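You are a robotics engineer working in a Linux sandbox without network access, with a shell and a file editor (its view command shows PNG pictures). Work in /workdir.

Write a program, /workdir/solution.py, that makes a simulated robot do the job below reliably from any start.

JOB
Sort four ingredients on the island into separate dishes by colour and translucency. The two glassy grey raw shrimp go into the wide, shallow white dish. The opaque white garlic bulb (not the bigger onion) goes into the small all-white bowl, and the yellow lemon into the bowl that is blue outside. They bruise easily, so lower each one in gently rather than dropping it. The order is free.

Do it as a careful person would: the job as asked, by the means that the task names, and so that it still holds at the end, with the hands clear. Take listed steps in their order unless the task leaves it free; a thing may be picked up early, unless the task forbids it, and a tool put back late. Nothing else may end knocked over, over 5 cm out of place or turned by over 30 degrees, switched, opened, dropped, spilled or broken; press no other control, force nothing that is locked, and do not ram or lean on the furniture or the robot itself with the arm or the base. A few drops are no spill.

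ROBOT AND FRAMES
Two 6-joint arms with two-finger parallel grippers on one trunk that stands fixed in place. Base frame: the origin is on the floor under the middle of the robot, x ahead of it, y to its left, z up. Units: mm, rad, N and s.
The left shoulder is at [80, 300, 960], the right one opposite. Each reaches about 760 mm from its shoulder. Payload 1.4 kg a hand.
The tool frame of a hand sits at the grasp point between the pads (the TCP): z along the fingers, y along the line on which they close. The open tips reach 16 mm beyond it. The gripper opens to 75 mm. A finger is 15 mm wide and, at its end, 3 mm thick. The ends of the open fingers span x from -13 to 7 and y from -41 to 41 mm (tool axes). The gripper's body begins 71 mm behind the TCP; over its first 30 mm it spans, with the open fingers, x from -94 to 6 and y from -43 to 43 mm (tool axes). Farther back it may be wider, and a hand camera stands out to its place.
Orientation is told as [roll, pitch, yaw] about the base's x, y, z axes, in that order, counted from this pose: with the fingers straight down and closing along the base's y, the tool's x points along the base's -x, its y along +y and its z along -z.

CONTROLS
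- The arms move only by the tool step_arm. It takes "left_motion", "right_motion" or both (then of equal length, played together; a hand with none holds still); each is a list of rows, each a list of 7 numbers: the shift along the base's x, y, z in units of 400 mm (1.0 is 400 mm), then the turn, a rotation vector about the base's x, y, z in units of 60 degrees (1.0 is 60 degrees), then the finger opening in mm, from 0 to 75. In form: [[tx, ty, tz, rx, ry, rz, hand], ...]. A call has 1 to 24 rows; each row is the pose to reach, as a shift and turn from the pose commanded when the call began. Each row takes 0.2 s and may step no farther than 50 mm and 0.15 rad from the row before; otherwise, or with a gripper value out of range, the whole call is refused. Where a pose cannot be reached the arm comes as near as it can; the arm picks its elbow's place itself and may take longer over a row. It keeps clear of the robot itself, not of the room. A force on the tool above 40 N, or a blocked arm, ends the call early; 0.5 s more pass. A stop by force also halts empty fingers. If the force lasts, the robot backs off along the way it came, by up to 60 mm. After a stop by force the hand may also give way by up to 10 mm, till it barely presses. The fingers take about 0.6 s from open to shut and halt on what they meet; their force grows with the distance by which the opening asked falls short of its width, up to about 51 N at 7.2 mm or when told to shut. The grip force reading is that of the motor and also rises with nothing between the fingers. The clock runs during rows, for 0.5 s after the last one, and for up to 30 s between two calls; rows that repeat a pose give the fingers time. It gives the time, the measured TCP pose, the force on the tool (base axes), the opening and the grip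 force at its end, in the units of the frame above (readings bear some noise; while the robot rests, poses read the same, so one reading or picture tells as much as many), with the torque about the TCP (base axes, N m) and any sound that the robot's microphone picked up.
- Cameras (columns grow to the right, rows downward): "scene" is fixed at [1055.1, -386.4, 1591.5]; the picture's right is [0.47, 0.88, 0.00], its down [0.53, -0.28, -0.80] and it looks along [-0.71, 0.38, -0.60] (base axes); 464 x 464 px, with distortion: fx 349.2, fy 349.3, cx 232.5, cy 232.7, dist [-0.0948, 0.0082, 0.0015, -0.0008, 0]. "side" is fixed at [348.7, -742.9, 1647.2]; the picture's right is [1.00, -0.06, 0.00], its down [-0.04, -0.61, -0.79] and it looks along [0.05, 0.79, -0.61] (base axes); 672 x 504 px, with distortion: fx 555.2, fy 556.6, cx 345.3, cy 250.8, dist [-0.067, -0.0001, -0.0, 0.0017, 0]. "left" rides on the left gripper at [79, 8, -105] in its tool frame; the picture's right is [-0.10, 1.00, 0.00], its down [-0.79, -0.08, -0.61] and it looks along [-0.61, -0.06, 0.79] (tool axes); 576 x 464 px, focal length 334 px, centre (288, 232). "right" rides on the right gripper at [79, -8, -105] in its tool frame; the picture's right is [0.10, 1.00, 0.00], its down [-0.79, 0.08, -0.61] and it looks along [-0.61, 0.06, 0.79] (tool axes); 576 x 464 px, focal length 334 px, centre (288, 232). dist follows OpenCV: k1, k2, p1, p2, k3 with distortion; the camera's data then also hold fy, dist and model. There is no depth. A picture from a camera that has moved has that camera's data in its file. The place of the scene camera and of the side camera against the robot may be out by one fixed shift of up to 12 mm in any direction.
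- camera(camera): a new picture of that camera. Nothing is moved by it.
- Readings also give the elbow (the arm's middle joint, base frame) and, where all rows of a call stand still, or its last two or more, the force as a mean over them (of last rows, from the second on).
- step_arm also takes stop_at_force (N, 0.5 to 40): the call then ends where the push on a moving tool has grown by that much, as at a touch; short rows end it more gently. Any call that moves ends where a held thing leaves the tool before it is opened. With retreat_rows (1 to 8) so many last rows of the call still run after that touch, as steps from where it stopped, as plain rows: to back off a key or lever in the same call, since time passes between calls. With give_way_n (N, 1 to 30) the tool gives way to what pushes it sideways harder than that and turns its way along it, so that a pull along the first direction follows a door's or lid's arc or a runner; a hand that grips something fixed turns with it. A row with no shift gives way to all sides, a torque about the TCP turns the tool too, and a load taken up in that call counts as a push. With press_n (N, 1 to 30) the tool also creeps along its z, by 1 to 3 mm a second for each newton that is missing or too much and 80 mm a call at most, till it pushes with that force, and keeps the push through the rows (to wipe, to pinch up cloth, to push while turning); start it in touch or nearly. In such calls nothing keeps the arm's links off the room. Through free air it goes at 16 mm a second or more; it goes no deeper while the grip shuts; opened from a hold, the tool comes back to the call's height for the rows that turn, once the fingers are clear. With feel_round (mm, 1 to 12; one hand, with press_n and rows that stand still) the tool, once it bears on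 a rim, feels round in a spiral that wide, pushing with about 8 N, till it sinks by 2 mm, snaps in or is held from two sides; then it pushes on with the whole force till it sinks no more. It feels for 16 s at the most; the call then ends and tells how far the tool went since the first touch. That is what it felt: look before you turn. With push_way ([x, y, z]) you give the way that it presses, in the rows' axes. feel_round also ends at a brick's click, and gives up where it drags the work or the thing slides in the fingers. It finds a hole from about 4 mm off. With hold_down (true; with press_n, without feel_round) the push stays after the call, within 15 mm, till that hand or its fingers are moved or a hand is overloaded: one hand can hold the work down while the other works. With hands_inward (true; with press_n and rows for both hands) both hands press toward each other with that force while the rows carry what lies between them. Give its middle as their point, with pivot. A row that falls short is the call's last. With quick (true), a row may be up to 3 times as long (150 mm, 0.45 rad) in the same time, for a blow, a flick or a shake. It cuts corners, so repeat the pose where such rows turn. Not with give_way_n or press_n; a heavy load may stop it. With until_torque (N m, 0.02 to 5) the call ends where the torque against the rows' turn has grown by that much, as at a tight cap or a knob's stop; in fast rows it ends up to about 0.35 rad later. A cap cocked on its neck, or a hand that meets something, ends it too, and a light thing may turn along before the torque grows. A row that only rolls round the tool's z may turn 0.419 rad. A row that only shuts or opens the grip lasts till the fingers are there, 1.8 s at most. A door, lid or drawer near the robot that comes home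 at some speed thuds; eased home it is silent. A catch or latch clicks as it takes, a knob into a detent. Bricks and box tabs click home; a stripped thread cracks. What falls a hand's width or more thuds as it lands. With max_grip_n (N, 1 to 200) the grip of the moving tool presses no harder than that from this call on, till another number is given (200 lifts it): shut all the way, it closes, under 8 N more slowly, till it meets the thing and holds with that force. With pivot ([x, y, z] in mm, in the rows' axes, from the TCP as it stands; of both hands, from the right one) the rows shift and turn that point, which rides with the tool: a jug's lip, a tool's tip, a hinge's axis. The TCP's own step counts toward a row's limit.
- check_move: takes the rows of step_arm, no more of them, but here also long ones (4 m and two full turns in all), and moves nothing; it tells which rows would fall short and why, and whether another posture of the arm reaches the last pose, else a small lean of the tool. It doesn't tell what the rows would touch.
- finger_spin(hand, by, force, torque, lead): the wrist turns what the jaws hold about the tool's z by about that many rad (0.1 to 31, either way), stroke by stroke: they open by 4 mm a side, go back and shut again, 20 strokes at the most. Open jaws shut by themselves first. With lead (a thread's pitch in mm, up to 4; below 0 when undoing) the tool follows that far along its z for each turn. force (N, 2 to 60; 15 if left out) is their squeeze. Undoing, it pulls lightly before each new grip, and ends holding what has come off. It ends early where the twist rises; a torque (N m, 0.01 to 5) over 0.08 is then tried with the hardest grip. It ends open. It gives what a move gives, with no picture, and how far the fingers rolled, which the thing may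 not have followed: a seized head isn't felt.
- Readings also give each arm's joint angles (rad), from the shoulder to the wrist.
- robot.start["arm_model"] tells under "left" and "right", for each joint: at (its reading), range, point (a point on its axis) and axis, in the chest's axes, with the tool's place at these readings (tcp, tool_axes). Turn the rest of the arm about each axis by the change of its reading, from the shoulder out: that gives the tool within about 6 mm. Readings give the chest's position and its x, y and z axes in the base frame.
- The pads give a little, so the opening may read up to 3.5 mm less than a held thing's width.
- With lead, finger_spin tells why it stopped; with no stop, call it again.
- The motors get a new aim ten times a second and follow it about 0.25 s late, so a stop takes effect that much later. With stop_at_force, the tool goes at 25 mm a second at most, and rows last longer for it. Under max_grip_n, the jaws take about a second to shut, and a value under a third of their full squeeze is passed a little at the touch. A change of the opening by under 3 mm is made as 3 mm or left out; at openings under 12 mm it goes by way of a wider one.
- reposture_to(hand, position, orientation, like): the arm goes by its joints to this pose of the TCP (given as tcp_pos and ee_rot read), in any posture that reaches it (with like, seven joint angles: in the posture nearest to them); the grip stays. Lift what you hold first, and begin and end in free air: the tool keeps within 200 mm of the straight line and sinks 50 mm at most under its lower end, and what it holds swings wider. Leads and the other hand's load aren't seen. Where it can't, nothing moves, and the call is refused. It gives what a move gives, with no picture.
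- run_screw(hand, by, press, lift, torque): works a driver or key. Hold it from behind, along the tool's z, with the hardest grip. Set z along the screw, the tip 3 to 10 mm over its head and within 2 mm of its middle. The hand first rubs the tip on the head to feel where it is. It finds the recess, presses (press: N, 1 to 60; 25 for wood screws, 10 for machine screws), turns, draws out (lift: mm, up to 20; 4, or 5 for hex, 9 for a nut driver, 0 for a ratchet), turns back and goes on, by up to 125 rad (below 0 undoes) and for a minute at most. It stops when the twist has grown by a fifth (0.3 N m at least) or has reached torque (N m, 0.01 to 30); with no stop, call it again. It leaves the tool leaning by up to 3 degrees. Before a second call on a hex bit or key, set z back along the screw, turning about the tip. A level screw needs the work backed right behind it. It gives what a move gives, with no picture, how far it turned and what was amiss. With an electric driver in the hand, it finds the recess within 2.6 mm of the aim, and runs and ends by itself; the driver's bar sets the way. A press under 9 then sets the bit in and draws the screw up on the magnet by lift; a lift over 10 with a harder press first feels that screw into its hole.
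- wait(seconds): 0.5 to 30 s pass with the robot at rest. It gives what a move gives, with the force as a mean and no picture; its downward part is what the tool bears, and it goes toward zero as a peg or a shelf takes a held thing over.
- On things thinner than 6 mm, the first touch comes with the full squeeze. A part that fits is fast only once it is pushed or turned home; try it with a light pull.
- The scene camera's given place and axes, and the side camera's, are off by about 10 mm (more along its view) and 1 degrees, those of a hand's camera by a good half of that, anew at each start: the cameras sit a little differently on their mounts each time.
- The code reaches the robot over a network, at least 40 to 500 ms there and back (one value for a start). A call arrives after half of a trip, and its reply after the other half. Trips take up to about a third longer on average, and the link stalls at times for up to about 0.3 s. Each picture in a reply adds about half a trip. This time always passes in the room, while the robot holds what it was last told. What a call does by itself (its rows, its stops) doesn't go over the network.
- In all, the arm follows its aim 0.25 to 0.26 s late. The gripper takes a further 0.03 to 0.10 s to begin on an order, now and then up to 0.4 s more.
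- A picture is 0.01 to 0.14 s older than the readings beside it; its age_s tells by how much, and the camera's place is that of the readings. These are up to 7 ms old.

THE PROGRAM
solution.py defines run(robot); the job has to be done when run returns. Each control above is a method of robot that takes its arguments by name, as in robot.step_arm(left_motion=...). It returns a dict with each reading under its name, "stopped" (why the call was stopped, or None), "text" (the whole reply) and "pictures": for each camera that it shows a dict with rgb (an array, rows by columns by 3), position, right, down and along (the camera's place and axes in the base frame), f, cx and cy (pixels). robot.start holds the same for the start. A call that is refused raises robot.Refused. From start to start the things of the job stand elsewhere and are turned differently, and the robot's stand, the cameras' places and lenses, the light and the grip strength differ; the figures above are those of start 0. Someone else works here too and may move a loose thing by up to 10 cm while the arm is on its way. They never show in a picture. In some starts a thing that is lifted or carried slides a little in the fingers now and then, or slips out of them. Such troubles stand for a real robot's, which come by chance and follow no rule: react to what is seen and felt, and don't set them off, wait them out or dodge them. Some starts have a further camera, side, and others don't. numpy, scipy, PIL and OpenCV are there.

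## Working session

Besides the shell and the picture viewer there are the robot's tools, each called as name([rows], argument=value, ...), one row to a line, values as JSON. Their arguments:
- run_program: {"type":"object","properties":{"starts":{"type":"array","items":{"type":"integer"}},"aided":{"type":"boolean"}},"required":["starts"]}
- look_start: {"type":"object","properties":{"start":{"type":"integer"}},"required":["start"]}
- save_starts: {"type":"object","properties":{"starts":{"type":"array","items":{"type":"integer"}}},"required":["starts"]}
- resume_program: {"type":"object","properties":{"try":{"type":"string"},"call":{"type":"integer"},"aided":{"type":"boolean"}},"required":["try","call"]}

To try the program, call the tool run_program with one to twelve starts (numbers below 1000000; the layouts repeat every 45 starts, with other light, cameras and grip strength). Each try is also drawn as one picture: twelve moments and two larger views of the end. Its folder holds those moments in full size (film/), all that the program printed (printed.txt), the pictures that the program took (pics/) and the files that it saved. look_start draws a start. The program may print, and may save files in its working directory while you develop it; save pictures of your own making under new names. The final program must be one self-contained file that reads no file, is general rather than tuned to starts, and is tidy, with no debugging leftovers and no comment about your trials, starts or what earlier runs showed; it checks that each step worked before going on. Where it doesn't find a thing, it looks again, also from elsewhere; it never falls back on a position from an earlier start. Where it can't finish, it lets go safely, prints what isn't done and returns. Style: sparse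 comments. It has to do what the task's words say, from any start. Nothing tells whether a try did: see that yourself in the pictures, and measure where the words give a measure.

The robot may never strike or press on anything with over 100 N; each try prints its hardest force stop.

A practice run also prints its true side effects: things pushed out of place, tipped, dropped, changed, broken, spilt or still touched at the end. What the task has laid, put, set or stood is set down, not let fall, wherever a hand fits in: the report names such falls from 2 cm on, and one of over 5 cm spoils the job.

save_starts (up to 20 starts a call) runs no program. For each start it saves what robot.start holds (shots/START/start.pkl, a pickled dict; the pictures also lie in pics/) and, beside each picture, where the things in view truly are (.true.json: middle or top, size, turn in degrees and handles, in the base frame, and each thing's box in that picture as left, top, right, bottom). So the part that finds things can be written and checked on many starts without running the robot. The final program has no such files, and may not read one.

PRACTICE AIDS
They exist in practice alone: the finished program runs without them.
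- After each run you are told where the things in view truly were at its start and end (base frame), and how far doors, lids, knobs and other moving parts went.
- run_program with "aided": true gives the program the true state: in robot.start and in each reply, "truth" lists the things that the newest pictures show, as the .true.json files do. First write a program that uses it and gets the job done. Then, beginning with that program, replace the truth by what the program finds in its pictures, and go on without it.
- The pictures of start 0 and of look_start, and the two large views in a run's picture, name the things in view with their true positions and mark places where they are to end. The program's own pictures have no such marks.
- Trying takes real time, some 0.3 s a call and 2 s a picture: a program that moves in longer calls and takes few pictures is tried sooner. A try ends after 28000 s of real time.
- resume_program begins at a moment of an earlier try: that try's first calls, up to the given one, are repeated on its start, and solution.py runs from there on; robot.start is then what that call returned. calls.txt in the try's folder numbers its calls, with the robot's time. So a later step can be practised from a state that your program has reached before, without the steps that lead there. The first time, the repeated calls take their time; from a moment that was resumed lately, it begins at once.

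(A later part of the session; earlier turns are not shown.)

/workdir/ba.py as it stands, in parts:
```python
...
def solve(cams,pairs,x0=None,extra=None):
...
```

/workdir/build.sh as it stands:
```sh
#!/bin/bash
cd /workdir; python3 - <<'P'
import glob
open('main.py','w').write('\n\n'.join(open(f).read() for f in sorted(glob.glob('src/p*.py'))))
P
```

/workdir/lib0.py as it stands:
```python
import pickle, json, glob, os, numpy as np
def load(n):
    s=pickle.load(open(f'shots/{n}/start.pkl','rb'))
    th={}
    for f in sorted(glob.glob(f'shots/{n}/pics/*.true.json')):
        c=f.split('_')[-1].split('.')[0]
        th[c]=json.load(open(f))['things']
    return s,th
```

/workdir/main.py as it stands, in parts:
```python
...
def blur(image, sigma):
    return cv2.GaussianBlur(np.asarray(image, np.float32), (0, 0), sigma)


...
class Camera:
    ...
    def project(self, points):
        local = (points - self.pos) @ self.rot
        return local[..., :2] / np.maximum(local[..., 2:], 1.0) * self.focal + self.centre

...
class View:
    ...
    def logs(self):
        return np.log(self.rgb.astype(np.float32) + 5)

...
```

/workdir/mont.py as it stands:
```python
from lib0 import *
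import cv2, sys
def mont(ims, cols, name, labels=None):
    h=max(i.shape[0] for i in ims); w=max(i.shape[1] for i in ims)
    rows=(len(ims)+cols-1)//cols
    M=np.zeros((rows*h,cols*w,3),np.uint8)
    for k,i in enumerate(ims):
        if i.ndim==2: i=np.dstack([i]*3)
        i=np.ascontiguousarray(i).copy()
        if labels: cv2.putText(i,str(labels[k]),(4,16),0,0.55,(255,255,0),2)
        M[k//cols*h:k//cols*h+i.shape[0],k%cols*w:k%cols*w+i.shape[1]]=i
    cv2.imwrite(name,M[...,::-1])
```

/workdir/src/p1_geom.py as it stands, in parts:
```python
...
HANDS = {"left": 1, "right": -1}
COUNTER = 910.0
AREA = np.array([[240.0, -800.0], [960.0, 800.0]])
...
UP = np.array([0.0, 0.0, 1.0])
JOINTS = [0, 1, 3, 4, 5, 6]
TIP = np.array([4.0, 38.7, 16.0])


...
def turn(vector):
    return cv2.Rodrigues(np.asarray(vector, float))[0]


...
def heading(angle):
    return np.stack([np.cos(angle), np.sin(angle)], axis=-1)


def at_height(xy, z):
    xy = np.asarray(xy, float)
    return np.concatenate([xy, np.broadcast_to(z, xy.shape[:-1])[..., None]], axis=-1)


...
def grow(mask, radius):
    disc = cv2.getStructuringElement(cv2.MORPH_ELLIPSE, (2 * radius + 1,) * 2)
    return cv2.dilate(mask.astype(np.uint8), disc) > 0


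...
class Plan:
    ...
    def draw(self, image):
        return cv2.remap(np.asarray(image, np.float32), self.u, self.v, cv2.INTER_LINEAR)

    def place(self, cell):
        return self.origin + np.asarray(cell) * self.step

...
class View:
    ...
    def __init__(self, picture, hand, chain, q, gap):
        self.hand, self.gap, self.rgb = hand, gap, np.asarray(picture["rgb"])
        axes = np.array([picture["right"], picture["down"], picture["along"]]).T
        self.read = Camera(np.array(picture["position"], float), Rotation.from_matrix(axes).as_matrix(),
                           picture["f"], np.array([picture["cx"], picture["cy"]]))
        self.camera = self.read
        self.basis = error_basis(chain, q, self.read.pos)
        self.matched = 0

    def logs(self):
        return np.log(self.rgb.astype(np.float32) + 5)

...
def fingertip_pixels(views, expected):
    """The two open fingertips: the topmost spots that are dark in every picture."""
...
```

```bash
cd /workdir; cat > dv.py <<'E'
from main import *
from mont import mont
import pickle,glob,time,sys
def sets(pat='006*'):
    for f in sorted(glob.glob('cache/'+pat+'.pkl')):
        A,T=pickle.load(open(f,'rb')); yield f.split('start')[-1][:-4],A,T
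def named(T,n): return sorted([t for t in T if t['name']==n],key=lambda t:t['centre'][1])
E
python3 -c "
from dv import *
a=[];b=[];lab=[]
for n,A,T in sets():
    g=np.array(named(T,'garlic bulb')[0]['centre'])
    v=min([v for v in A.views if v.hand=='right'],key=lambda v:np.linalg.norm(v.camera.project(g)-[288,110]))
    l=v.logs(); w=blur(l[...,0]-l[...,2],1); w-=np.median(w[:180])
    a.append(v.rgb[:260]); b.append(np.uint8(np.clip(100+w*600,0,255))[:260]); lab.append(n)
ims=[];
for i in range(0,10,2): ims+=[a[i],b[i],a[i+1],b[i+1]]
mont(ims,4,'view/a.png',[l for l in lab for _ in (0,1)])
im=cv2.imread('view/a.png'); cv2.imwrite('view/a.png',cv2.resize(im,None,fx=0.85,fy=0.85,interpolation=cv2.INTER_AREA))
"
```

```text
(no output)
```

View /workdir/view/a.png

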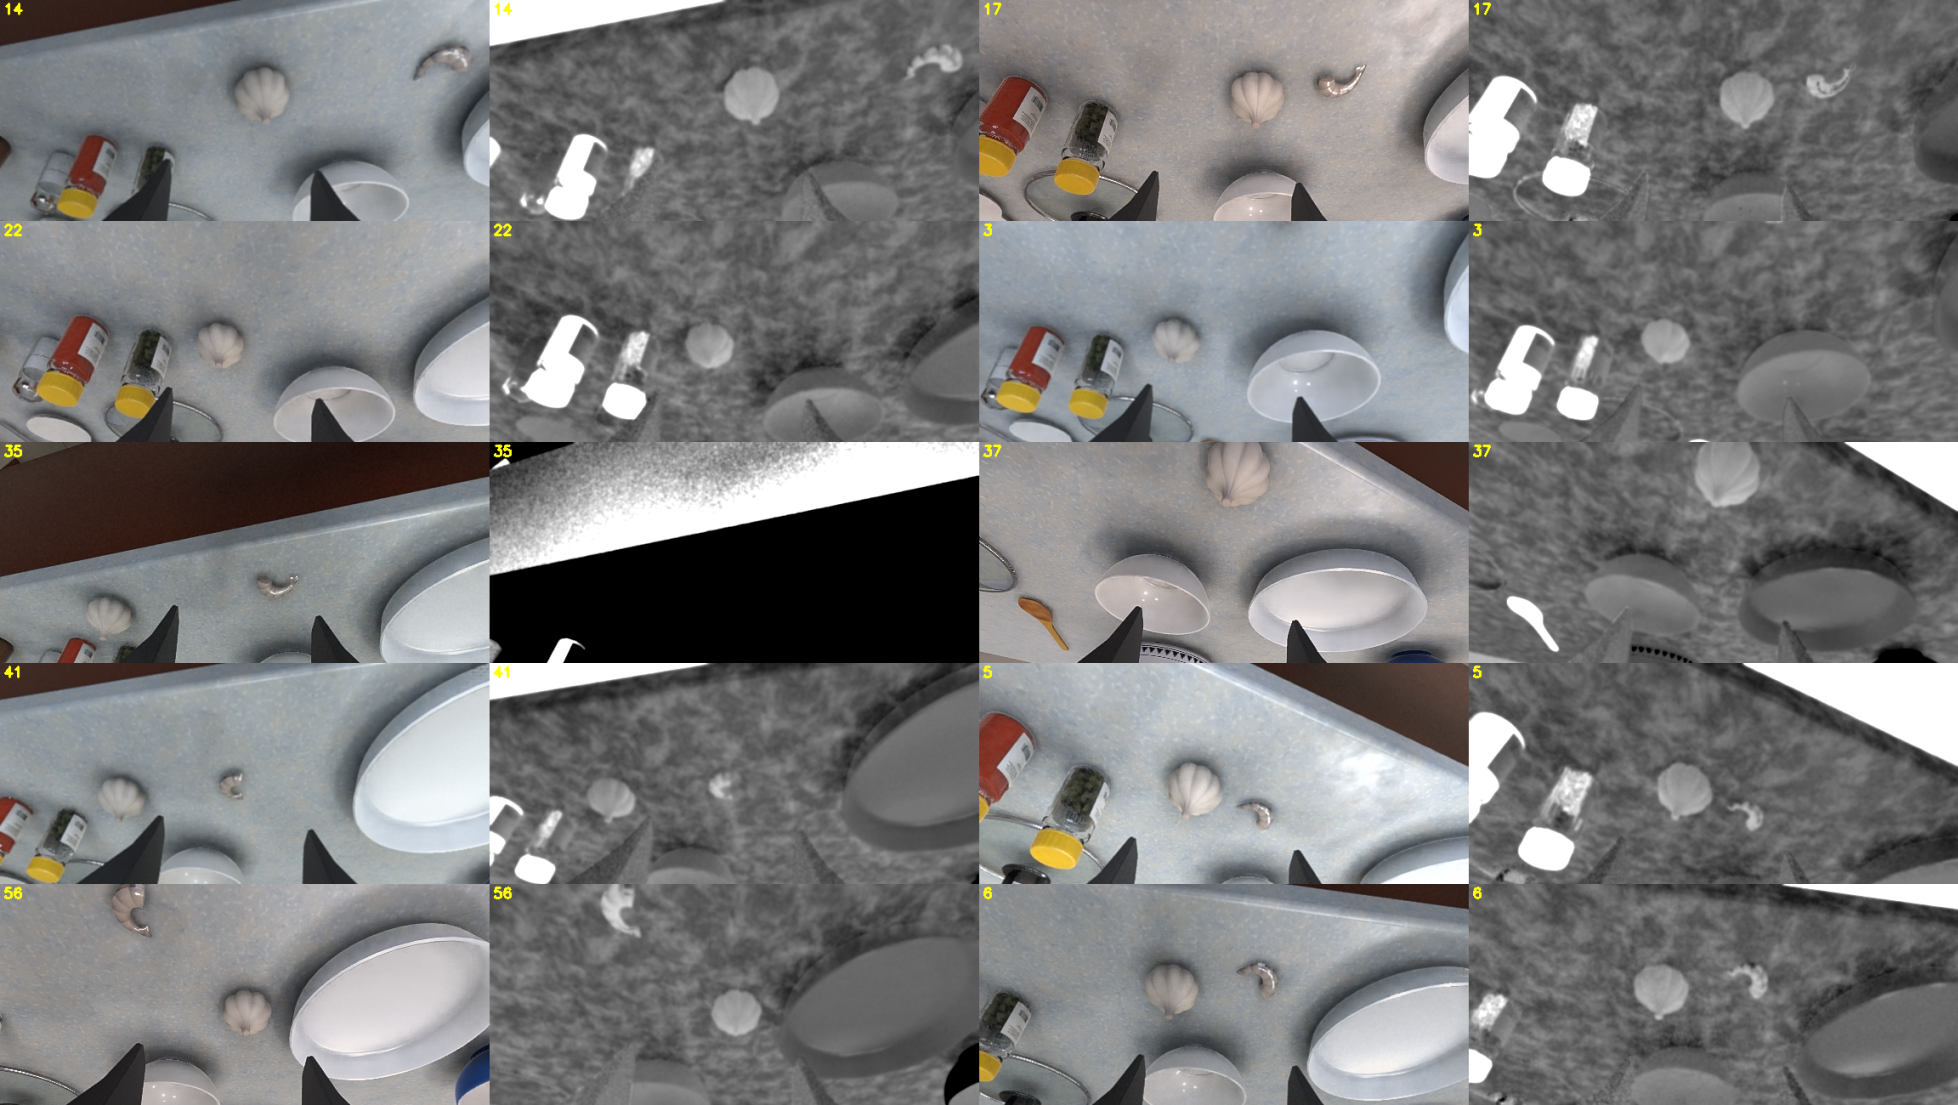

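```bash
cd /workdir; cat > t_shape.py <<'E'
from dv import *
acc=[[],[]]; G=[];Lm=[]
for n,A,T in sets():
    for k,t in enumerate(named(T,'peeled shrimp')):
        c=np.array(t['centre']); R=turn(UP*np.radians(t['yaw']))
        g=np.stack(np.meshgrid(np.arange(-45,45,.5),np.arange(-45,45,.5),indexing='ij'),-1)
        W=at_height(g,0.)@R.T+[c[0],c[1],917]
        best=None
        for v in A.views:
            u=v.camera.project(c); d=c-v.camera.pos
            if 50<u[0]<526 and 45<u[1]<160:
                s=-d[2]/np.linalg.norm(d)**2
                if best is None or s>best[0]: best=(s,v)
        if best is None: continue
        v=best[1]; u=v.camera.project(W).astype(np.float32)
        l=cv2.remap(v.logs(),u[...,0],u[...,1],cv2.INTER_CUBIC); l-=np.median(l,axis=(0,1))
        acc[k].append((n,l))
ims=[];lab=[]
for k in (0,1):
    for n,l in acc[k]:
        ims.append(np.uint8(np.clip(150*np.exp(l),0,255))); lab.append(n)
    ims+=[ims[-1]*0]*(-len(ims)%10); lab+=['']*(len(ims)-len(lab))
for k in (0,1):
    for n,l in acc[k]:
        ims.append(np.uint8(np.clip(100+900*blur(l[...,0]-l[...,1],2)*1.5,0,255))); lab.append(n)
    ims+=[ims[-1]*0]*(-len(ims)%10); lab+=['']*(len(ims)-len(lab))
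mont(ims,10,'view/a.png',lab)
S=[];B=[]
for n,l in acc[0]+acc[1]:
    l=blur(l,2); w=blur(l[...,0]-l[...,2],3); m=w>0.09
    f=np.dstack([l[...,0]-l[...,1],l[...,1]-l[...,2]])
    if m.mean()<0.12: S.append(f[m]); B.append(f[~grow(m,12)&(abs(w)<0.15)])
S=np.concatenate(S);B=np.concatenate(B)
print(np.median(S,0),B.std(0),np.corrcoef(B.T)[0,1]); w=np.linalg.solve(np.cov(B.T),np.median(S,0)); print(w/abs(w).max())
for w in ([1,0],[1,1],[1,.5],[1,-.3],w/abs(w).max()): print(w,np.median(S@w)/(B@w).std())
E
python3 t_shape.py
```

```text
[0.08364782 0.04651858] [0.01228201 0.01471187] 0.8216553445573274
[ 1.         -0.48236547]
[1, 0] 6.809811487051982
[1, 1] 5.007883863790991
[1, 0.5] 5.649166581599751
[1, -0.3] 7.778546536378213
[ 1.         -0.48236547] 8.124958671498392
```

View /workdir/view/a.png

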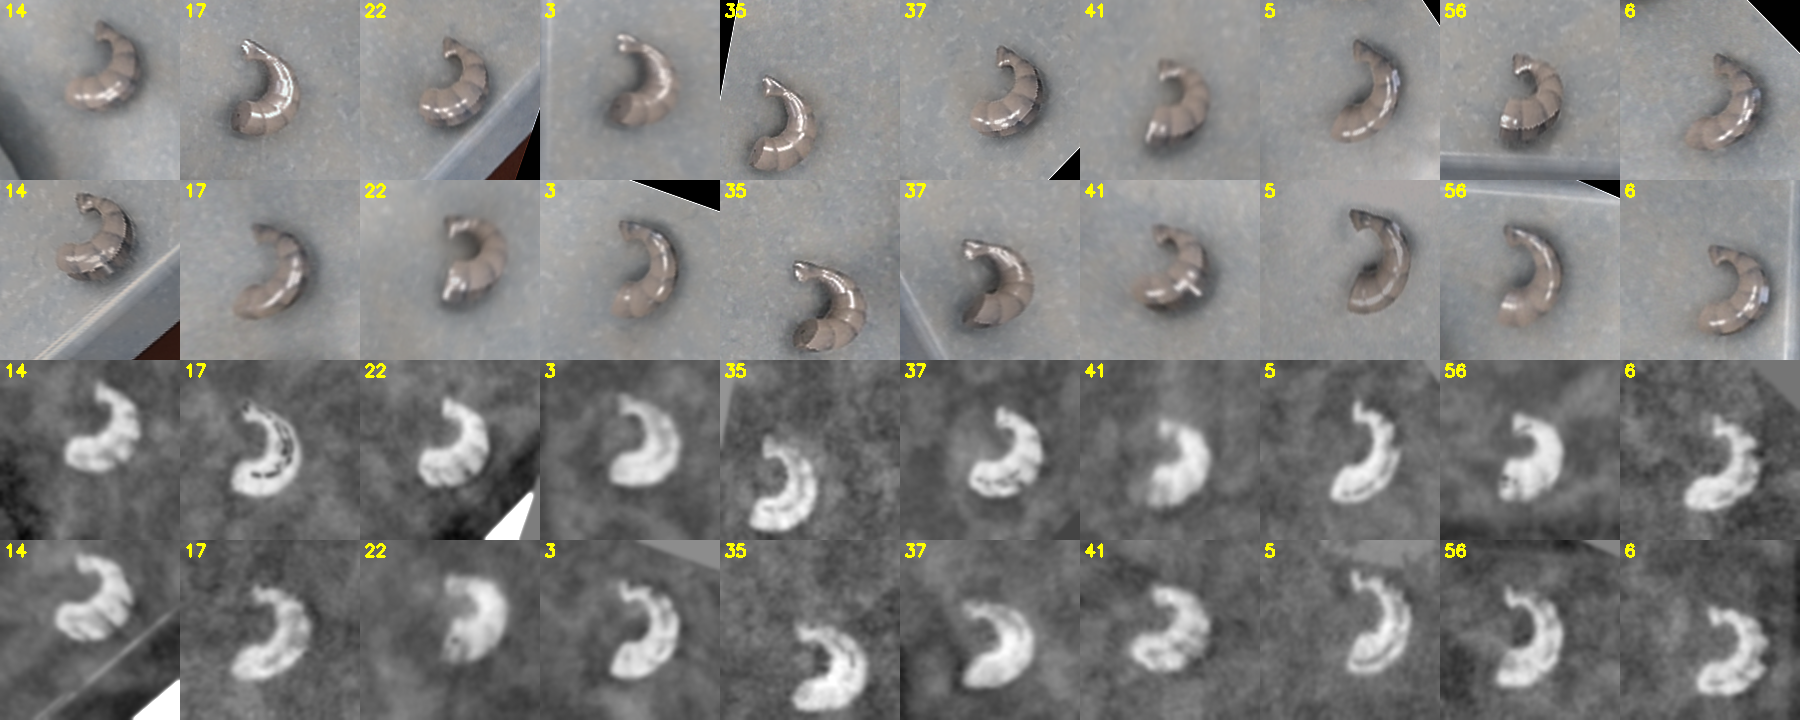

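```bash
cd /workdir; python3 - <<'E'
s=open('src/p1_geom.py').read()
s=s.replace('''TIP = np.array([4.0, 38.7, 16.0])
''','''TIP = np.array([4.0, 39.6, 16.0])
''')
s=s.replace('''        self.matched = 0

    def logs''','''        self.matched = 0
        self.free = np.ones(self.rgb.shape[:2], bool)

    def logs''')
open('src/p1_geom.py','w').write(s)
E
cat > src/p2_find.py <<'E'
# ---------------------------------------------------------------- dishes

# Inner wall of each kind of dish, from the middle to the rim: radius, height over the counter.
WALLS = {
    "dish": np.array([[0, 6], [92, 6], [100, 14], [107, 42]], float),
    "bowl": np.array([[0, 8], [28, 8], [42, 15], [56, 29], [66, 47], [72, 67]], float),
}


@dataclass
class Vessel:
    kind: str
    xy: np.ndarray
    score: float

    @property
    def radius(self):
        return WALLS[self.kind][-1, 0] + 1.5

    @property
    def top(self):
        return COUNTER + WALLS[self.kind][-1, 1]

    def ring(self, radius, z, count=36):
        return at_height(self.xy + radius * heading(np.arange(count) * 2 * np.pi / count), z)

    def holds(self, xy):
        return np.linalg.norm(xy[:2] - self.xy) < self.radius - 8

    def floor(self, xy):
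        return COUNTER + np.interp(np.linalg.norm(xy[..., :2] - self.xy, axis=-1), *WALLS[self.kind].T)


def fill_hull(view, points):
    mask = np.zeros(view.rgb.shape[:2], np.uint8)
    points = points[(points - view.camera.pos) @ view.camera.rot[:, 2] > 10]
    if len(points) > 2:
        cv2.fillConvexPoly(mask, cv2.convexHull(np.int32(np.rint(view.camera.project(points)))), 1)
    return mask > 0


def rim_votes(views, kind, box=AREA, step=2.0):
    """For each place of a dish's middle, the share of its rim that shows as an edge, and how much is in view."""
    radius, z = WALLS[kind][-1] + (1.5, COUNTER)
    reach = int(radius / step) + 4
    low = np.floor(box[0] / step) * step - reach * step
    size = np.ceil((box[1] - low) / step).astype(int) + reach
    total = np.zeros((*size, 3), np.float32)
    for view in views:
        plan = view.plan(z, step, 5.0, np.array([low, low + (size - 2) * step]))
        logs = plan.draw(blur(view.logs(), 0.7))
        valid = ~grow(~plan.valid | (plan.draw(view.free) < 0.5), 2)
        gx, gy = (cv2.Sobel(logs, cv2.CV_32F, *order, scale=1 / 8) for order in ((0, 1), (1, 0)))
        power = np.mean(gx * gx + gy * gy, axis=2) + 0.015 ** 2
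        edges = np.dstack([np.mean(gx * gx - gy * gy, axis=2), np.mean(2 * gx * gy, axis=2), power])
        i, j = np.rint((plan.origin - low) / step).astype(int)
        part = total[i:i + len(valid), j:j + valid.shape[1]]
        part += (edges * (valid / power)[..., None])[:len(part), :part.shape[1]]
    total /= np.maximum(total[..., 2:], 1)
    dx, dy = np.mgrid[-reach:reach + 1, -reach:reach + 1] * step
    ring = np.exp(-0.5 * ((np.hypot(dx, dy) - radius) / 1.6) ** 2)
    angle = 2 * np.arctan2(dy, dx)
    cos, sin, seen = (cv2.filter2D(total[..., k], -1, np.float32(ring * weight / ring.sum()),
                                   borderType=cv2.BORDER_CONSTANT)
                      for k, weight in enumerate((np.cos(angle), np.sin(angle), 1)))
    inner = (slice(reach, -reach),) * 2
    return ((cos + sin) / np.maximum(seen, 0.4))[inner], seen[inner], low + reach * step


def peaks(field, count, least, apart):
    """Cells of the highest local maxima, with their values."""
    top = cv2.dilate(field, np.ones((2 * apart + 1,) * 2, np.uint8))
    cells = np.argwhere((field >= top) & (field > least))
    return sorted(((cell, float(field[tuple(cell)])) for cell in cells), key=lambda peak: -peak[1])[:count]


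def find_rims(views, kind, count, box=AREA):
    votes, _, origin = rim_votes(views, kind, box)
    rims = []
    for cell, score in peaks(votes, count, 0.2, 20):
        near = np.argwhere(votes > 0.8 * score)
        near = near[np.abs(near - cell).max(axis=1) <= 2]
        middle = np.average(near, axis=0, weights=votes[tuple(near.T)] - 0.8 * score)
        rims.append(Vessel(kind, origin + 2.0 * middle, score))
    return rims


def sample(view, points):
    """Colours at those of the points that are in the picture and not behind the gripper."""
    u, v = np.rint(view.camera.project(points)).astype(int).T
    inside = (u >= 0) & (u < view.rgb.shape[1]) & (v >= 0) & (v < view.rgb.shape[0])
    u, v = u[inside], v[inside]
    return np.log(view.rgb[v, u][view.free[v, u]] + 5.0) - view.white


def vessel_colours(views, vessel):
    """How blue the outer wall is, and how light the inside."""
    radius, rise = WALLS[vessel.kind][-2]
    wall, inside = [np.empty((0, 3))], [np.empty((0, 3))]
    for view in views:
        ring = vessel.ring(radius + 3, COUNTER + rise, 72)
        out = at_height(ring[:, :2] - vessel.xy, -0.35 * radius)
        sight = view.camera.pos - ring
        facing = np.sum(out * sight, axis=1) / np.linalg.norm(sight, axis=1) / radius
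        wall.append(sample(view, ring[facing > 0.15]))
        inside.append(sample(view, vessel.ring(0.7 * vessel.radius, vessel.top)))
    wall, inside = np.vstack(wall), np.vstack(inside)
    if len(wall) < 8 or len(inside) < 8:
        return None
    return np.median(wall[:, 2] - wall[:, 0]), np.median(inside.min(axis=1))


def find_vessels(views):
    found = {}
    rims = find_rims(views, "dish", 4) + find_rims(views, "bowl", 6)
    for rim in sorted(rims, key=lambda rim: -rim.score):
        colours = vessel_colours(views, rim)
        if colours is None or colours[1] < -0.25:
            continue
        if any(np.linalg.norm(rim.xy - other.xy) < rim.radius + other.radius - 15 for other in found.values()):
            continue
        found.setdefault("dish" if rim.kind == "dish" else "blue bowl" if colours[0] > 0.4 else "white bowl", rim)
    return found


# ---------------------------------------------------------------- ingredients

@dataclass
class Shape:
    """Ellipsoids about the middle of a thing that lies on a level top, and what colour tells it."""
    middles: np.ndarray
    radii: np.ndarray
    rise: float
    cue: str
    contrast: tuple
    turns: int


SHRIMP_SPINE = np.array([[17.5, -8, 6], [15.5, -2, 7], [11, 3.5, 7], [4.5, 7, 6.6], [-2.5, 8.2, 5.9],
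                         [-9, 6.8, 5], [-14.5, 3.2, 4], [-18.5, -1.5, 3.1], [-21, -6.5, 2.5]])
SHAPES = {
    "shrimp": Shape(at_height(SHRIMP_SPINE[:, :2], 0.0), SHRIMP_SPINE[:, 2:] * [1.1, 1.1, 0.92], 6.5,
                    "pink", (0.028, 0.16), 12),
    "garlic": Shape(np.zeros((1, 3)), np.array([[27.0, 27.0, 21.5]]), 21.0, "pink", (0.02, 0.16), 1),
    "lemon": Shape(np.zeros((1, 3)), np.array([[38.5, 29.0, 28.5]]), 28.5, "yellow", (0.6, 1.2), 4),
}


@dataclass
class Thing:
    kind: str
    pos: np.ndarray
    yaw: float = 0.0
    flip: int = 1
    score: float = 0.0

    @property
    def rot(self):
        return turn(UP * self.yaw) * [1, self.flip, self.flip]

    def outside(self, origin, rays):
        """By how many mm each ray passes the thing."""
        shape = SHAPES[self.kind]
        start = ((origin - self.pos) @ self.rot - shape.middles) / shape.radii
        rays = rays @ self.rot
        along = rays @ (start / shape.radii).T
        miss = np.sum(start ** 2, axis=1) - along ** 2 / (rays ** 2 @ shape.radii.T ** -2.0)
        return np.min((np.sqrt(np.maximum(miss, 0)) - 1) * shape.radii[:, 1], axis=1)

    def skin(self):
        shape = SHAPES[self.kind]
        ball = ball_points(14 if self.kind == "shrimp" else 120)
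        return self.pos + (shape.middles[:, None] + shape.radii[:, None] * ball).reshape(-1, 3) @ self.rot.T


def ball_points(count):
    z = np.linspace(-1, 1, count)
    return at_height(heading(2.39996 * np.arange(count)) * np.sqrt(1 - z ** 2)[:, None], z)


def read_colours(view):
    """Stores the counter's colour, and maps of pinkness and yellowness with where they can be trusted."""
    logs = blur(view.logs(), 0.8)
    pale = view.free & (np.ptp(logs, axis=2) < 0.35) & (logs.min(axis=2) > np.log(70))
    view.white = np.median(logs[pale], axis=0) if pale.any() else np.full(3, 5.0)
    red, green, blue = np.moveaxis(logs - view.white, 2, 0)
    pink = red - green - 0.35 * (green - blue)
    vivid = np.ptp(logs - view.white, axis=2) > 0.4
    yellow = np.clip((green - blue - 0.45) / 0.4, 0, 1) * np.clip((0.42 - red + green) / 0.1, 0, 1) \
        * np.clip((red - green + 0.1) / 0.1, 0, 1) * (green > -1.1)
    view.cues = {"pink": (np.clip(pink, -0.06, 0.14), view.free & ~grow(vivid | (green < -1.0), 2)),
                 "yellow": (yellow, view.free)}


def support(xy, vessels):
    return next((float(v.floor(xy)) for v in vessels if v.holds(xy)), COUNTER)


def unhidden(view, xy, vessels):
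    """Pixels in which no wall of a dish stands before a thing at that place."""
    clear = np.ones(view.rgb.shape[:2], bool)
    for vessel in vessels:
        rim = vessel.ring(vessel.radius + 2, vessel.top)
        if vessel.holds(xy):
            clear &= fill_hull(view, vessel.ring(vessel.radius - 3, vessel.top))
        elif (vessel.xy - xy) @ (view.camera.pos[:2] - xy) > 0:
            walls = [vessel.ring(r + 5, COUNTER + rise - 3) for r, rise in WALLS[vessel.kind][1:]]
            clear &= ~fill_hull(view, np.vstack([rim, *walls]))
    return clear


class Window:
    """The pixels round one place in one view, against which a thing's outline is tried."""

    def __init__(self, view, kind, pos, vessels):
        shape = SHAPES[kind]
        cue, usable = view.cues[shape.cue]
        self.origin = view.camera.pos
        distance = np.linalg.norm(pos - self.origin)
        self.pixel = distance / view.camera.focal
        reach = np.max(np.linalg.norm(shape.middles, axis=1) + shape.radii[:, 0]) + 16
        stride = max(1, int(round(reach / self.pixel / 26)))
        span = np.arange(-int(1.5 * reach / self.pixel), 1.5 * reach / self.pixel, stride).astype(int)
        pixels = np.stack(np.meshgrid(span, span), -1).reshape(-1, 2) + np.int32(view.camera.project(pos))
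        rays = view.camera.rays(pixels)
        rays /= np.linalg.norm(rays, axis=1, keepdims=True)
        near = np.linalg.norm(np.cross(rays, pos - self.origin), axis=1) < reach
        pixels, self.all_rays = pixels[near], rays[near]
        u, v = np.clip(pixels, 0, np.array(cue.shape[::-1]) - 1).T
        self.used = (u == pixels[:, 0]) & (v == pixels[:, 1]) & (usable & unhidden(view, pos[:2], vessels))[v, u]
        self.rays, self.values = self.all_rays[self.used], cue[v, u][self.used].astype(float)

    def regress(self, thing):
        """Misfit of each pixel, the outline's correlation with the picture, and its contrast."""
        inside = 0.5 - 0.5 * np.tanh(thing.outside(self.origin, self.rays) / (0.8 + self.pixel))
        inside, values = inside - inside.mean(), self.values - self.values.mean()
        contrast = max(inside @ values, 0) / (inside @ inside + 1e-6)
        misfit = (values - contrast * inside) / (np.linalg.norm(values) + 1e-6)
        return misfit, np.sqrt(max(0, 1 - misfit @ misfit)) if contrast > 0 else 0.0, contrast

    def shown(self, thing):
        """The share of the thing that can be seen, and the share of its surroundings."""
        inside = thing.outside(self.origin, self.all_rays) < 0
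        return min(self.used[inside].sum() / max(inside.sum(), 1), 1.5 * self.used[~inside].mean())


def fit_thing(view, kind, xy, vessels):
    shape = SHAPES[kind]
    z = support(xy, vessels) + shape.rise
    window = Window(view, kind, np.r_[xy, z], vessels)
    if window.used.mean() < 0.3:
        return None
    if kind == "shrimp":
        yaws = np.arange(shape.turns) * 2 * np.pi / shape.turns
        tries = [Thing(kind, np.r_[xy, z], yaw, flip) for yaw in yaws for flip in (1, -1)]
        tries = [Thing(kind, t.pos - t.rot @ (6, 3, 0), t.yaw, t.flip) for t in tries]
    else:
        tries = [Thing(kind, np.r_[xy, z], yaw) for yaw in np.arange(shape.turns) * np.pi / shape.turns]
    fits = []
    for start in sorted(tries, key=lambda t: -window.regress(t)[1])[:2 if kind == "shrimp" else 1]:
        if window.regress(start)[1] < 0.3:
            continue

        def placed(x):
            return Thing(kind, start.pos + (x[0], x[1], 0), start.yaw + x[2] / 20, start.flip)

        best = least_squares(lambda x: np.r_[window.regress(placed(x))[0], 0.002 * x], np.zeros(3),
                             method="lm", x_scale=5.0, ftol=1e-3, max_nfev=60)
        fits.append(placed(best.x))
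    return max(fits, key=lambda t: window.regress(t)[1], default=None)


def likeness(view, thing, vessels):
    """How well the picture shows the thing there, from 0 to 1; None if the place is out of sight."""
    local = (thing.pos - view.camera.pos) @ view.camera.rot
    if local[2] < 50 or np.abs(local[:2]).max() > local[2] or np.linalg.norm(local) > 620:
        return None
    window = Window(view, thing.kind, thing.pos, vessels)
    if window.shown(thing) < 0.55:
        return None
    _, correlation, contrast = window.regress(thing)
    low, high = SHAPES[thing.kind].contrast
    return correlation * min(1, contrast / low) * (contrast < high)


def spots(view, kind, vessels, box):
    """Places where the thing's colour stands out at about its size."""
    shape = SHAPES[kind]
    cue, usable = view.cues[shape.cue]
    plan = view.plan(COUNTER + shape.rise + 2, 2.5, 4.0, box)
    weight = np.float32(plan.valid & (plan.draw(usable) > 0.9))
    values = plan.draw(cue) * weight
    sigma = 2.4 if kind == "shrimp" else 6.0
    near, wide = blur(weight, sigma), blur(weight, 3 * sigma)
    response = (blur(values, sigma) / (near + 1e-3) - blur(values, 3 * sigma) / (wide + 1e-3)) * (near > 0.6)
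    return [plan.place(cell) for cell, _ in peaks(np.float32(response), 5, 0.3 * shape.contrast[0], 6)]


def find_things(views, kind, vessels, box=AREA):
    """Things of that kind on which the views agree, the surest first."""
    fits = []
    for view in views:
        for xy in spots(view, kind, vessels, box):
            thing = fit_thing(view, kind, xy, vessels)
            if thing is not None:
                thing.score = likeness(view, thing, vessels) or 0.0
                fits.append(thing)
    distinct = []
    for thing in sorted(fits, key=lambda t: -t.score):
        if thing.score > 0.55 and all(np.linalg.norm(thing.pos - t.pos) > 20 for t in distinct):
            distinct.append(thing)
    for thing in distinct:
        scores = sorted((s for s in (likeness(view, thing, vessels) for view in views) if s is not None), reverse=True)
        thing.all = scores
        thing.score = float(np.mean(scores[:max(2, (2 * len(scores) + 2) // 3)]))
    return sorted(distinct, key=lambda t: -t.score)


# ---------------------------------------------------------------- the gripper

# Sections of a finger: z, front x, thickness.
FINGER = np.array([[16, -6, 3], [0, -15, 6.5], [-10, -23, 10], [-46, -52, 24], [-48, -75, 24], [-60, -75, 24]], float)


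def finger_corners(gap, side, sections=FINGER):
    return np.array([[x, side * (gap / 2 + y), z] for z, front, thick in sections
                     for x in (front, 7) for y in (0, thick)])


def box_corners(low, high):
    return np.array([[x, y, z] for x in (low[0], high[0]) for y in (low[1], high[1]) for z in (low[2], high[2])], float)


def mask_gripper(view, pos, rot):
    parts = [finger_corners(view.gap, side, FINGER[:4]) for side in (1, -1)]
    parts.append(box_corners((-75, -62, -80), (7, 62, -47)))
    hidden = np.any([fill_hull(view, pos + part @ rot.T) for part in parts], axis=0)
    hidden = np.maximum.accumulate(hidden & (np.arange(len(hidden)) > 0.72 * len(hidden))[:, None], axis=0) | hidden
    view.free = ~grow(hidden, 4)
E
./build.sh
cat > t_prep.py <<'E'
from dv import *
for f in sorted(glob.glob('cache/*.pkl')):
    A,T=pickle.load(open(f,'rb'))
    for h in HANDS:
        V=[v for v in A.views if v.hand==h]; p,R=V[0].pose; c=V[0].read
        tips=p+(TIP*[[1,-1,1],[1,1,1]])@R.T
        u=fingertip_pixels(V,c.project(tips))
        m=least_squares(lambda m:(c.project(tips-R@m)-u).ravel(),np.zeros(3)).x
        Rct=c.rot.T@R; pct=c.rot.T@(p-R@m-c.pos)
        for v in V:
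            mask_gripper(v,v.camera.pos+v.camera.rot@pct,v.camera.rot@Rct); v.cues=None
    pickle.dump((A,T),open(f,'wb'))
E
python3 t_prep.py
cat > t_ves.py <<'E'
from dv import *
ims=[]
for n,A,T in sets():
    for v in A.views: read_colours(v)
    t=time.time()
    out=[]
    for kind,name in (('dish','shrimp dish'),('bowl','cereal bowl')):
        for r in find_rims(A.views,kind,4):
            d=min((r.xy-t_['centre'][:2] for t_ in named(T,name)),key=np.linalg.norm)
            c=vessel_colours(A.views,r)
            out.append(f"{kind} {r.score:.2f} {d.round(1) if np.linalg.norm(d)<30 else 'X'+str(r.xy.round())} {None if c is None else np.round(c,2)}")
    print(n,round(time.time()-t,1),' | '.join(out))
    v=A.views[9]; ims.append(np.where(v.free[...,None],v.rgb,v.rgb//2+[[[100,0,0]]]).astype(np.uint8))
mont(ims[:3],3,'view/a.png')
E
python3 t_ves.py
```

```text
14 0.9 dish 0.67 X[ 912. -194.] [ 0.01 -0.03] | dish 0.65 [  6.  -19.6] [0.06 0.2 ] | dish 0.51 X[ 872. -569.] [-0.01 -0.04] | dish 0.50 X[955. 734.] [-0.01 -0.22] | bowl 0.81 X[795. 196.] [1.08 0.01] | bowl 0.77 [ -0.8 -22. ] [0.   0.08] | bowl 0.73 X[860. 686.] [-0.02 -0.11] | bowl 0.71 X[ 862. -748.] [ 0.   -0.97]
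17 0.9 dish 0.67 [0.2 0. ] [0.06 0.16] | dish 0.43 X[ 354. -778.] [0.02 0.02] | dish 0.41 X[937. -49.] [0.05 0.01] | dish 0.39 X[866. -76.] [ 0.01 -0.01] | bowl 0.81 [-0.9 -0.2] [0.01 0.09] | bowl 0.66 [-2.7 -1.7] [ 1.   -0.02] | bowl 0.58 X[ 818. -634.] [ 0.01 -0.94] | bowl 0.55 X[834. 485.] [-0.02 -0.11]
22 0.9 dish 0.68 [  8.3 -11.6] [0.07 0.22] | dish 0.48 X[ 874. -180.] [ 0.01 -0.04] | dish 0.46 X[ 934. -166.] [0.04 0.  ] | dish 0.39 X[898. 766.] [-0.02 -0.23] | bowl 0.76 [  3.6 -12. ] [0.02 0.09] | bowl 0.75 [ 14.6 -13.1] [1.09 0.04] | bowl 0.72 X[ 832. -731.] [ 0.02 -0.87] | bowl 0.68 X[808. 694.] [-0.04 -0.13]
3 1.1 dish 0.71 X[876. 752.] [-0.02 -0.26] | dish 0.68 [3.6 7.8] [0.06 0.2 ] | dish 0.55 X[ 852. -186.] [ 0.01 -0.11] | dish 0.46 X[ 851. -560.] [0.   0.03] | bowl 0.78 [-3.5 11. ] [0.88 0.03] | bowl 0.75 [ 8.4 10.2] [0.   0.07] | bowl 0.60 X[ 854. -736.] [ 0.01 -1.06] | bowl 0.59 X[794. 708.] [-0.03 -0.09]
35 0.9 dish 0.73 X[900. 662.] [-0.   -0.31] | dish 0.64 [ -5.7 -19.2] [0.05 0.22] | dish 0.50 X[ 919. -288.] [ 0.05 -0.03] | dish 0.50 X[ 864. -278.] [ 0.02 -0.02] | bowl 0.75 [  3.8 -25.6] [1.14 0.08] | bowl 0.71 [-12.8 -21.8] [0.01 0.08] | bowl 0.65 X[858. 640.] [-0.04 -0.09] | bowl 0.63 X[810. 608.] [-0.02 -0.23]
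37 0.9 dish 0.67 [ 0.8 -9.8] [0.08 0.22] | dish 0.49 X[ 954. -151.] [ 0.   -0.08] | dish 0.46 X[ 794. -745.] [-0.62 -0.08] | dish 0.40 X[708. 608.] [-0.41 -0.41] | bowl 0.80 [ -1.7 -10.2] [0.01 0.07] | bowl 0.77 [-0.5 -9.4] [0.99 0.04] | bowl 0.55 X[ 855. -152.] [-0.  -0.5] | bowl 0.51 X[ 900. -136.] [ 0.02 -0.06]
41 1.0 dish 0.65 [ 1.2 -5.5] [0.07 0.2 ] | dish 0.62 X[ 918. -300.] [ 0.01 -0.07] | dish 0.48 X[ 681. -679.] [-0.01 -0.28] | dish 0.47 X[914. 640.] [-0.02 -0.32] | bowl 0.76 [-1.1 -5.4] [0.02 0.12] | bowl 0.74 [ 2.5 -5.3] [1.1  0.06] | bowl 0.69 X[820. 600.] [-0.03 -0.21] | bowl 0.55 X[ 639. -792.] [-1.   -0.17]
5 1.1 dish 0.69 [-10.2   0.8] [0.04 0.16] | dish 0.48 X[477. 680.] [-0.02 -0.48] | dish 0.47 X[ 868. -584.] [-0.   -0.75] | dish 0.44 X[ 322. -643.] [ 0.03 -0.04] | bowl 0.81 [-11.2   6.8] [0.95 0.09] | bowl 0.78 [-6.1  3.9] [0.01 0.05] | bowl 0.71 X[ 802. -521.] [ 0.01 -0.97] | bowl 0.65 X[ 802. -694.] [-0.   -0.42]
56 1.0 dish 0.68 X[ 916. -209.] [ 0.01 -0.04] | dish 0.64 [ 3.7 -2.8] [0.07 0.23] | dish 0.51 X[ 689. -583.] [-0.01 -0.28] | dish 0.40 X[928. 728.] [-0.01 -0.27] | bowl 0.83 X[842. 686.] [-0.03 -0.13] | bowl 0.77 [ 2.9 -2.1] [-0.    0.14] | bowl 0.76 [ 4.8 -0.9] [0.96 0.07] | bowl 0.47 X[ 657. -533.] [-0.   -0.26]
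6 1.0 dish 0.64 X[ 910. -148.] [ 0.01 -0.04] | dish 0.62 [-7.7  6.2] [0.07 0.18] | dish 0.49 X[908. 784.] [-0.02 -0.23] | dish 0.39 X[ 944. -474.] [-0.03  0.05] | bowl 0.74 [-0.6  9.3] [0.01 0.06] | bowl 0.73 X[816. 729.] [-0.04 -0.12] | bowl 0.70 [-11.8  15.3] [ 0.97 -0.02] | bowl 0.50 X[ 874. -707.] [ 0.01 -1.03]
```

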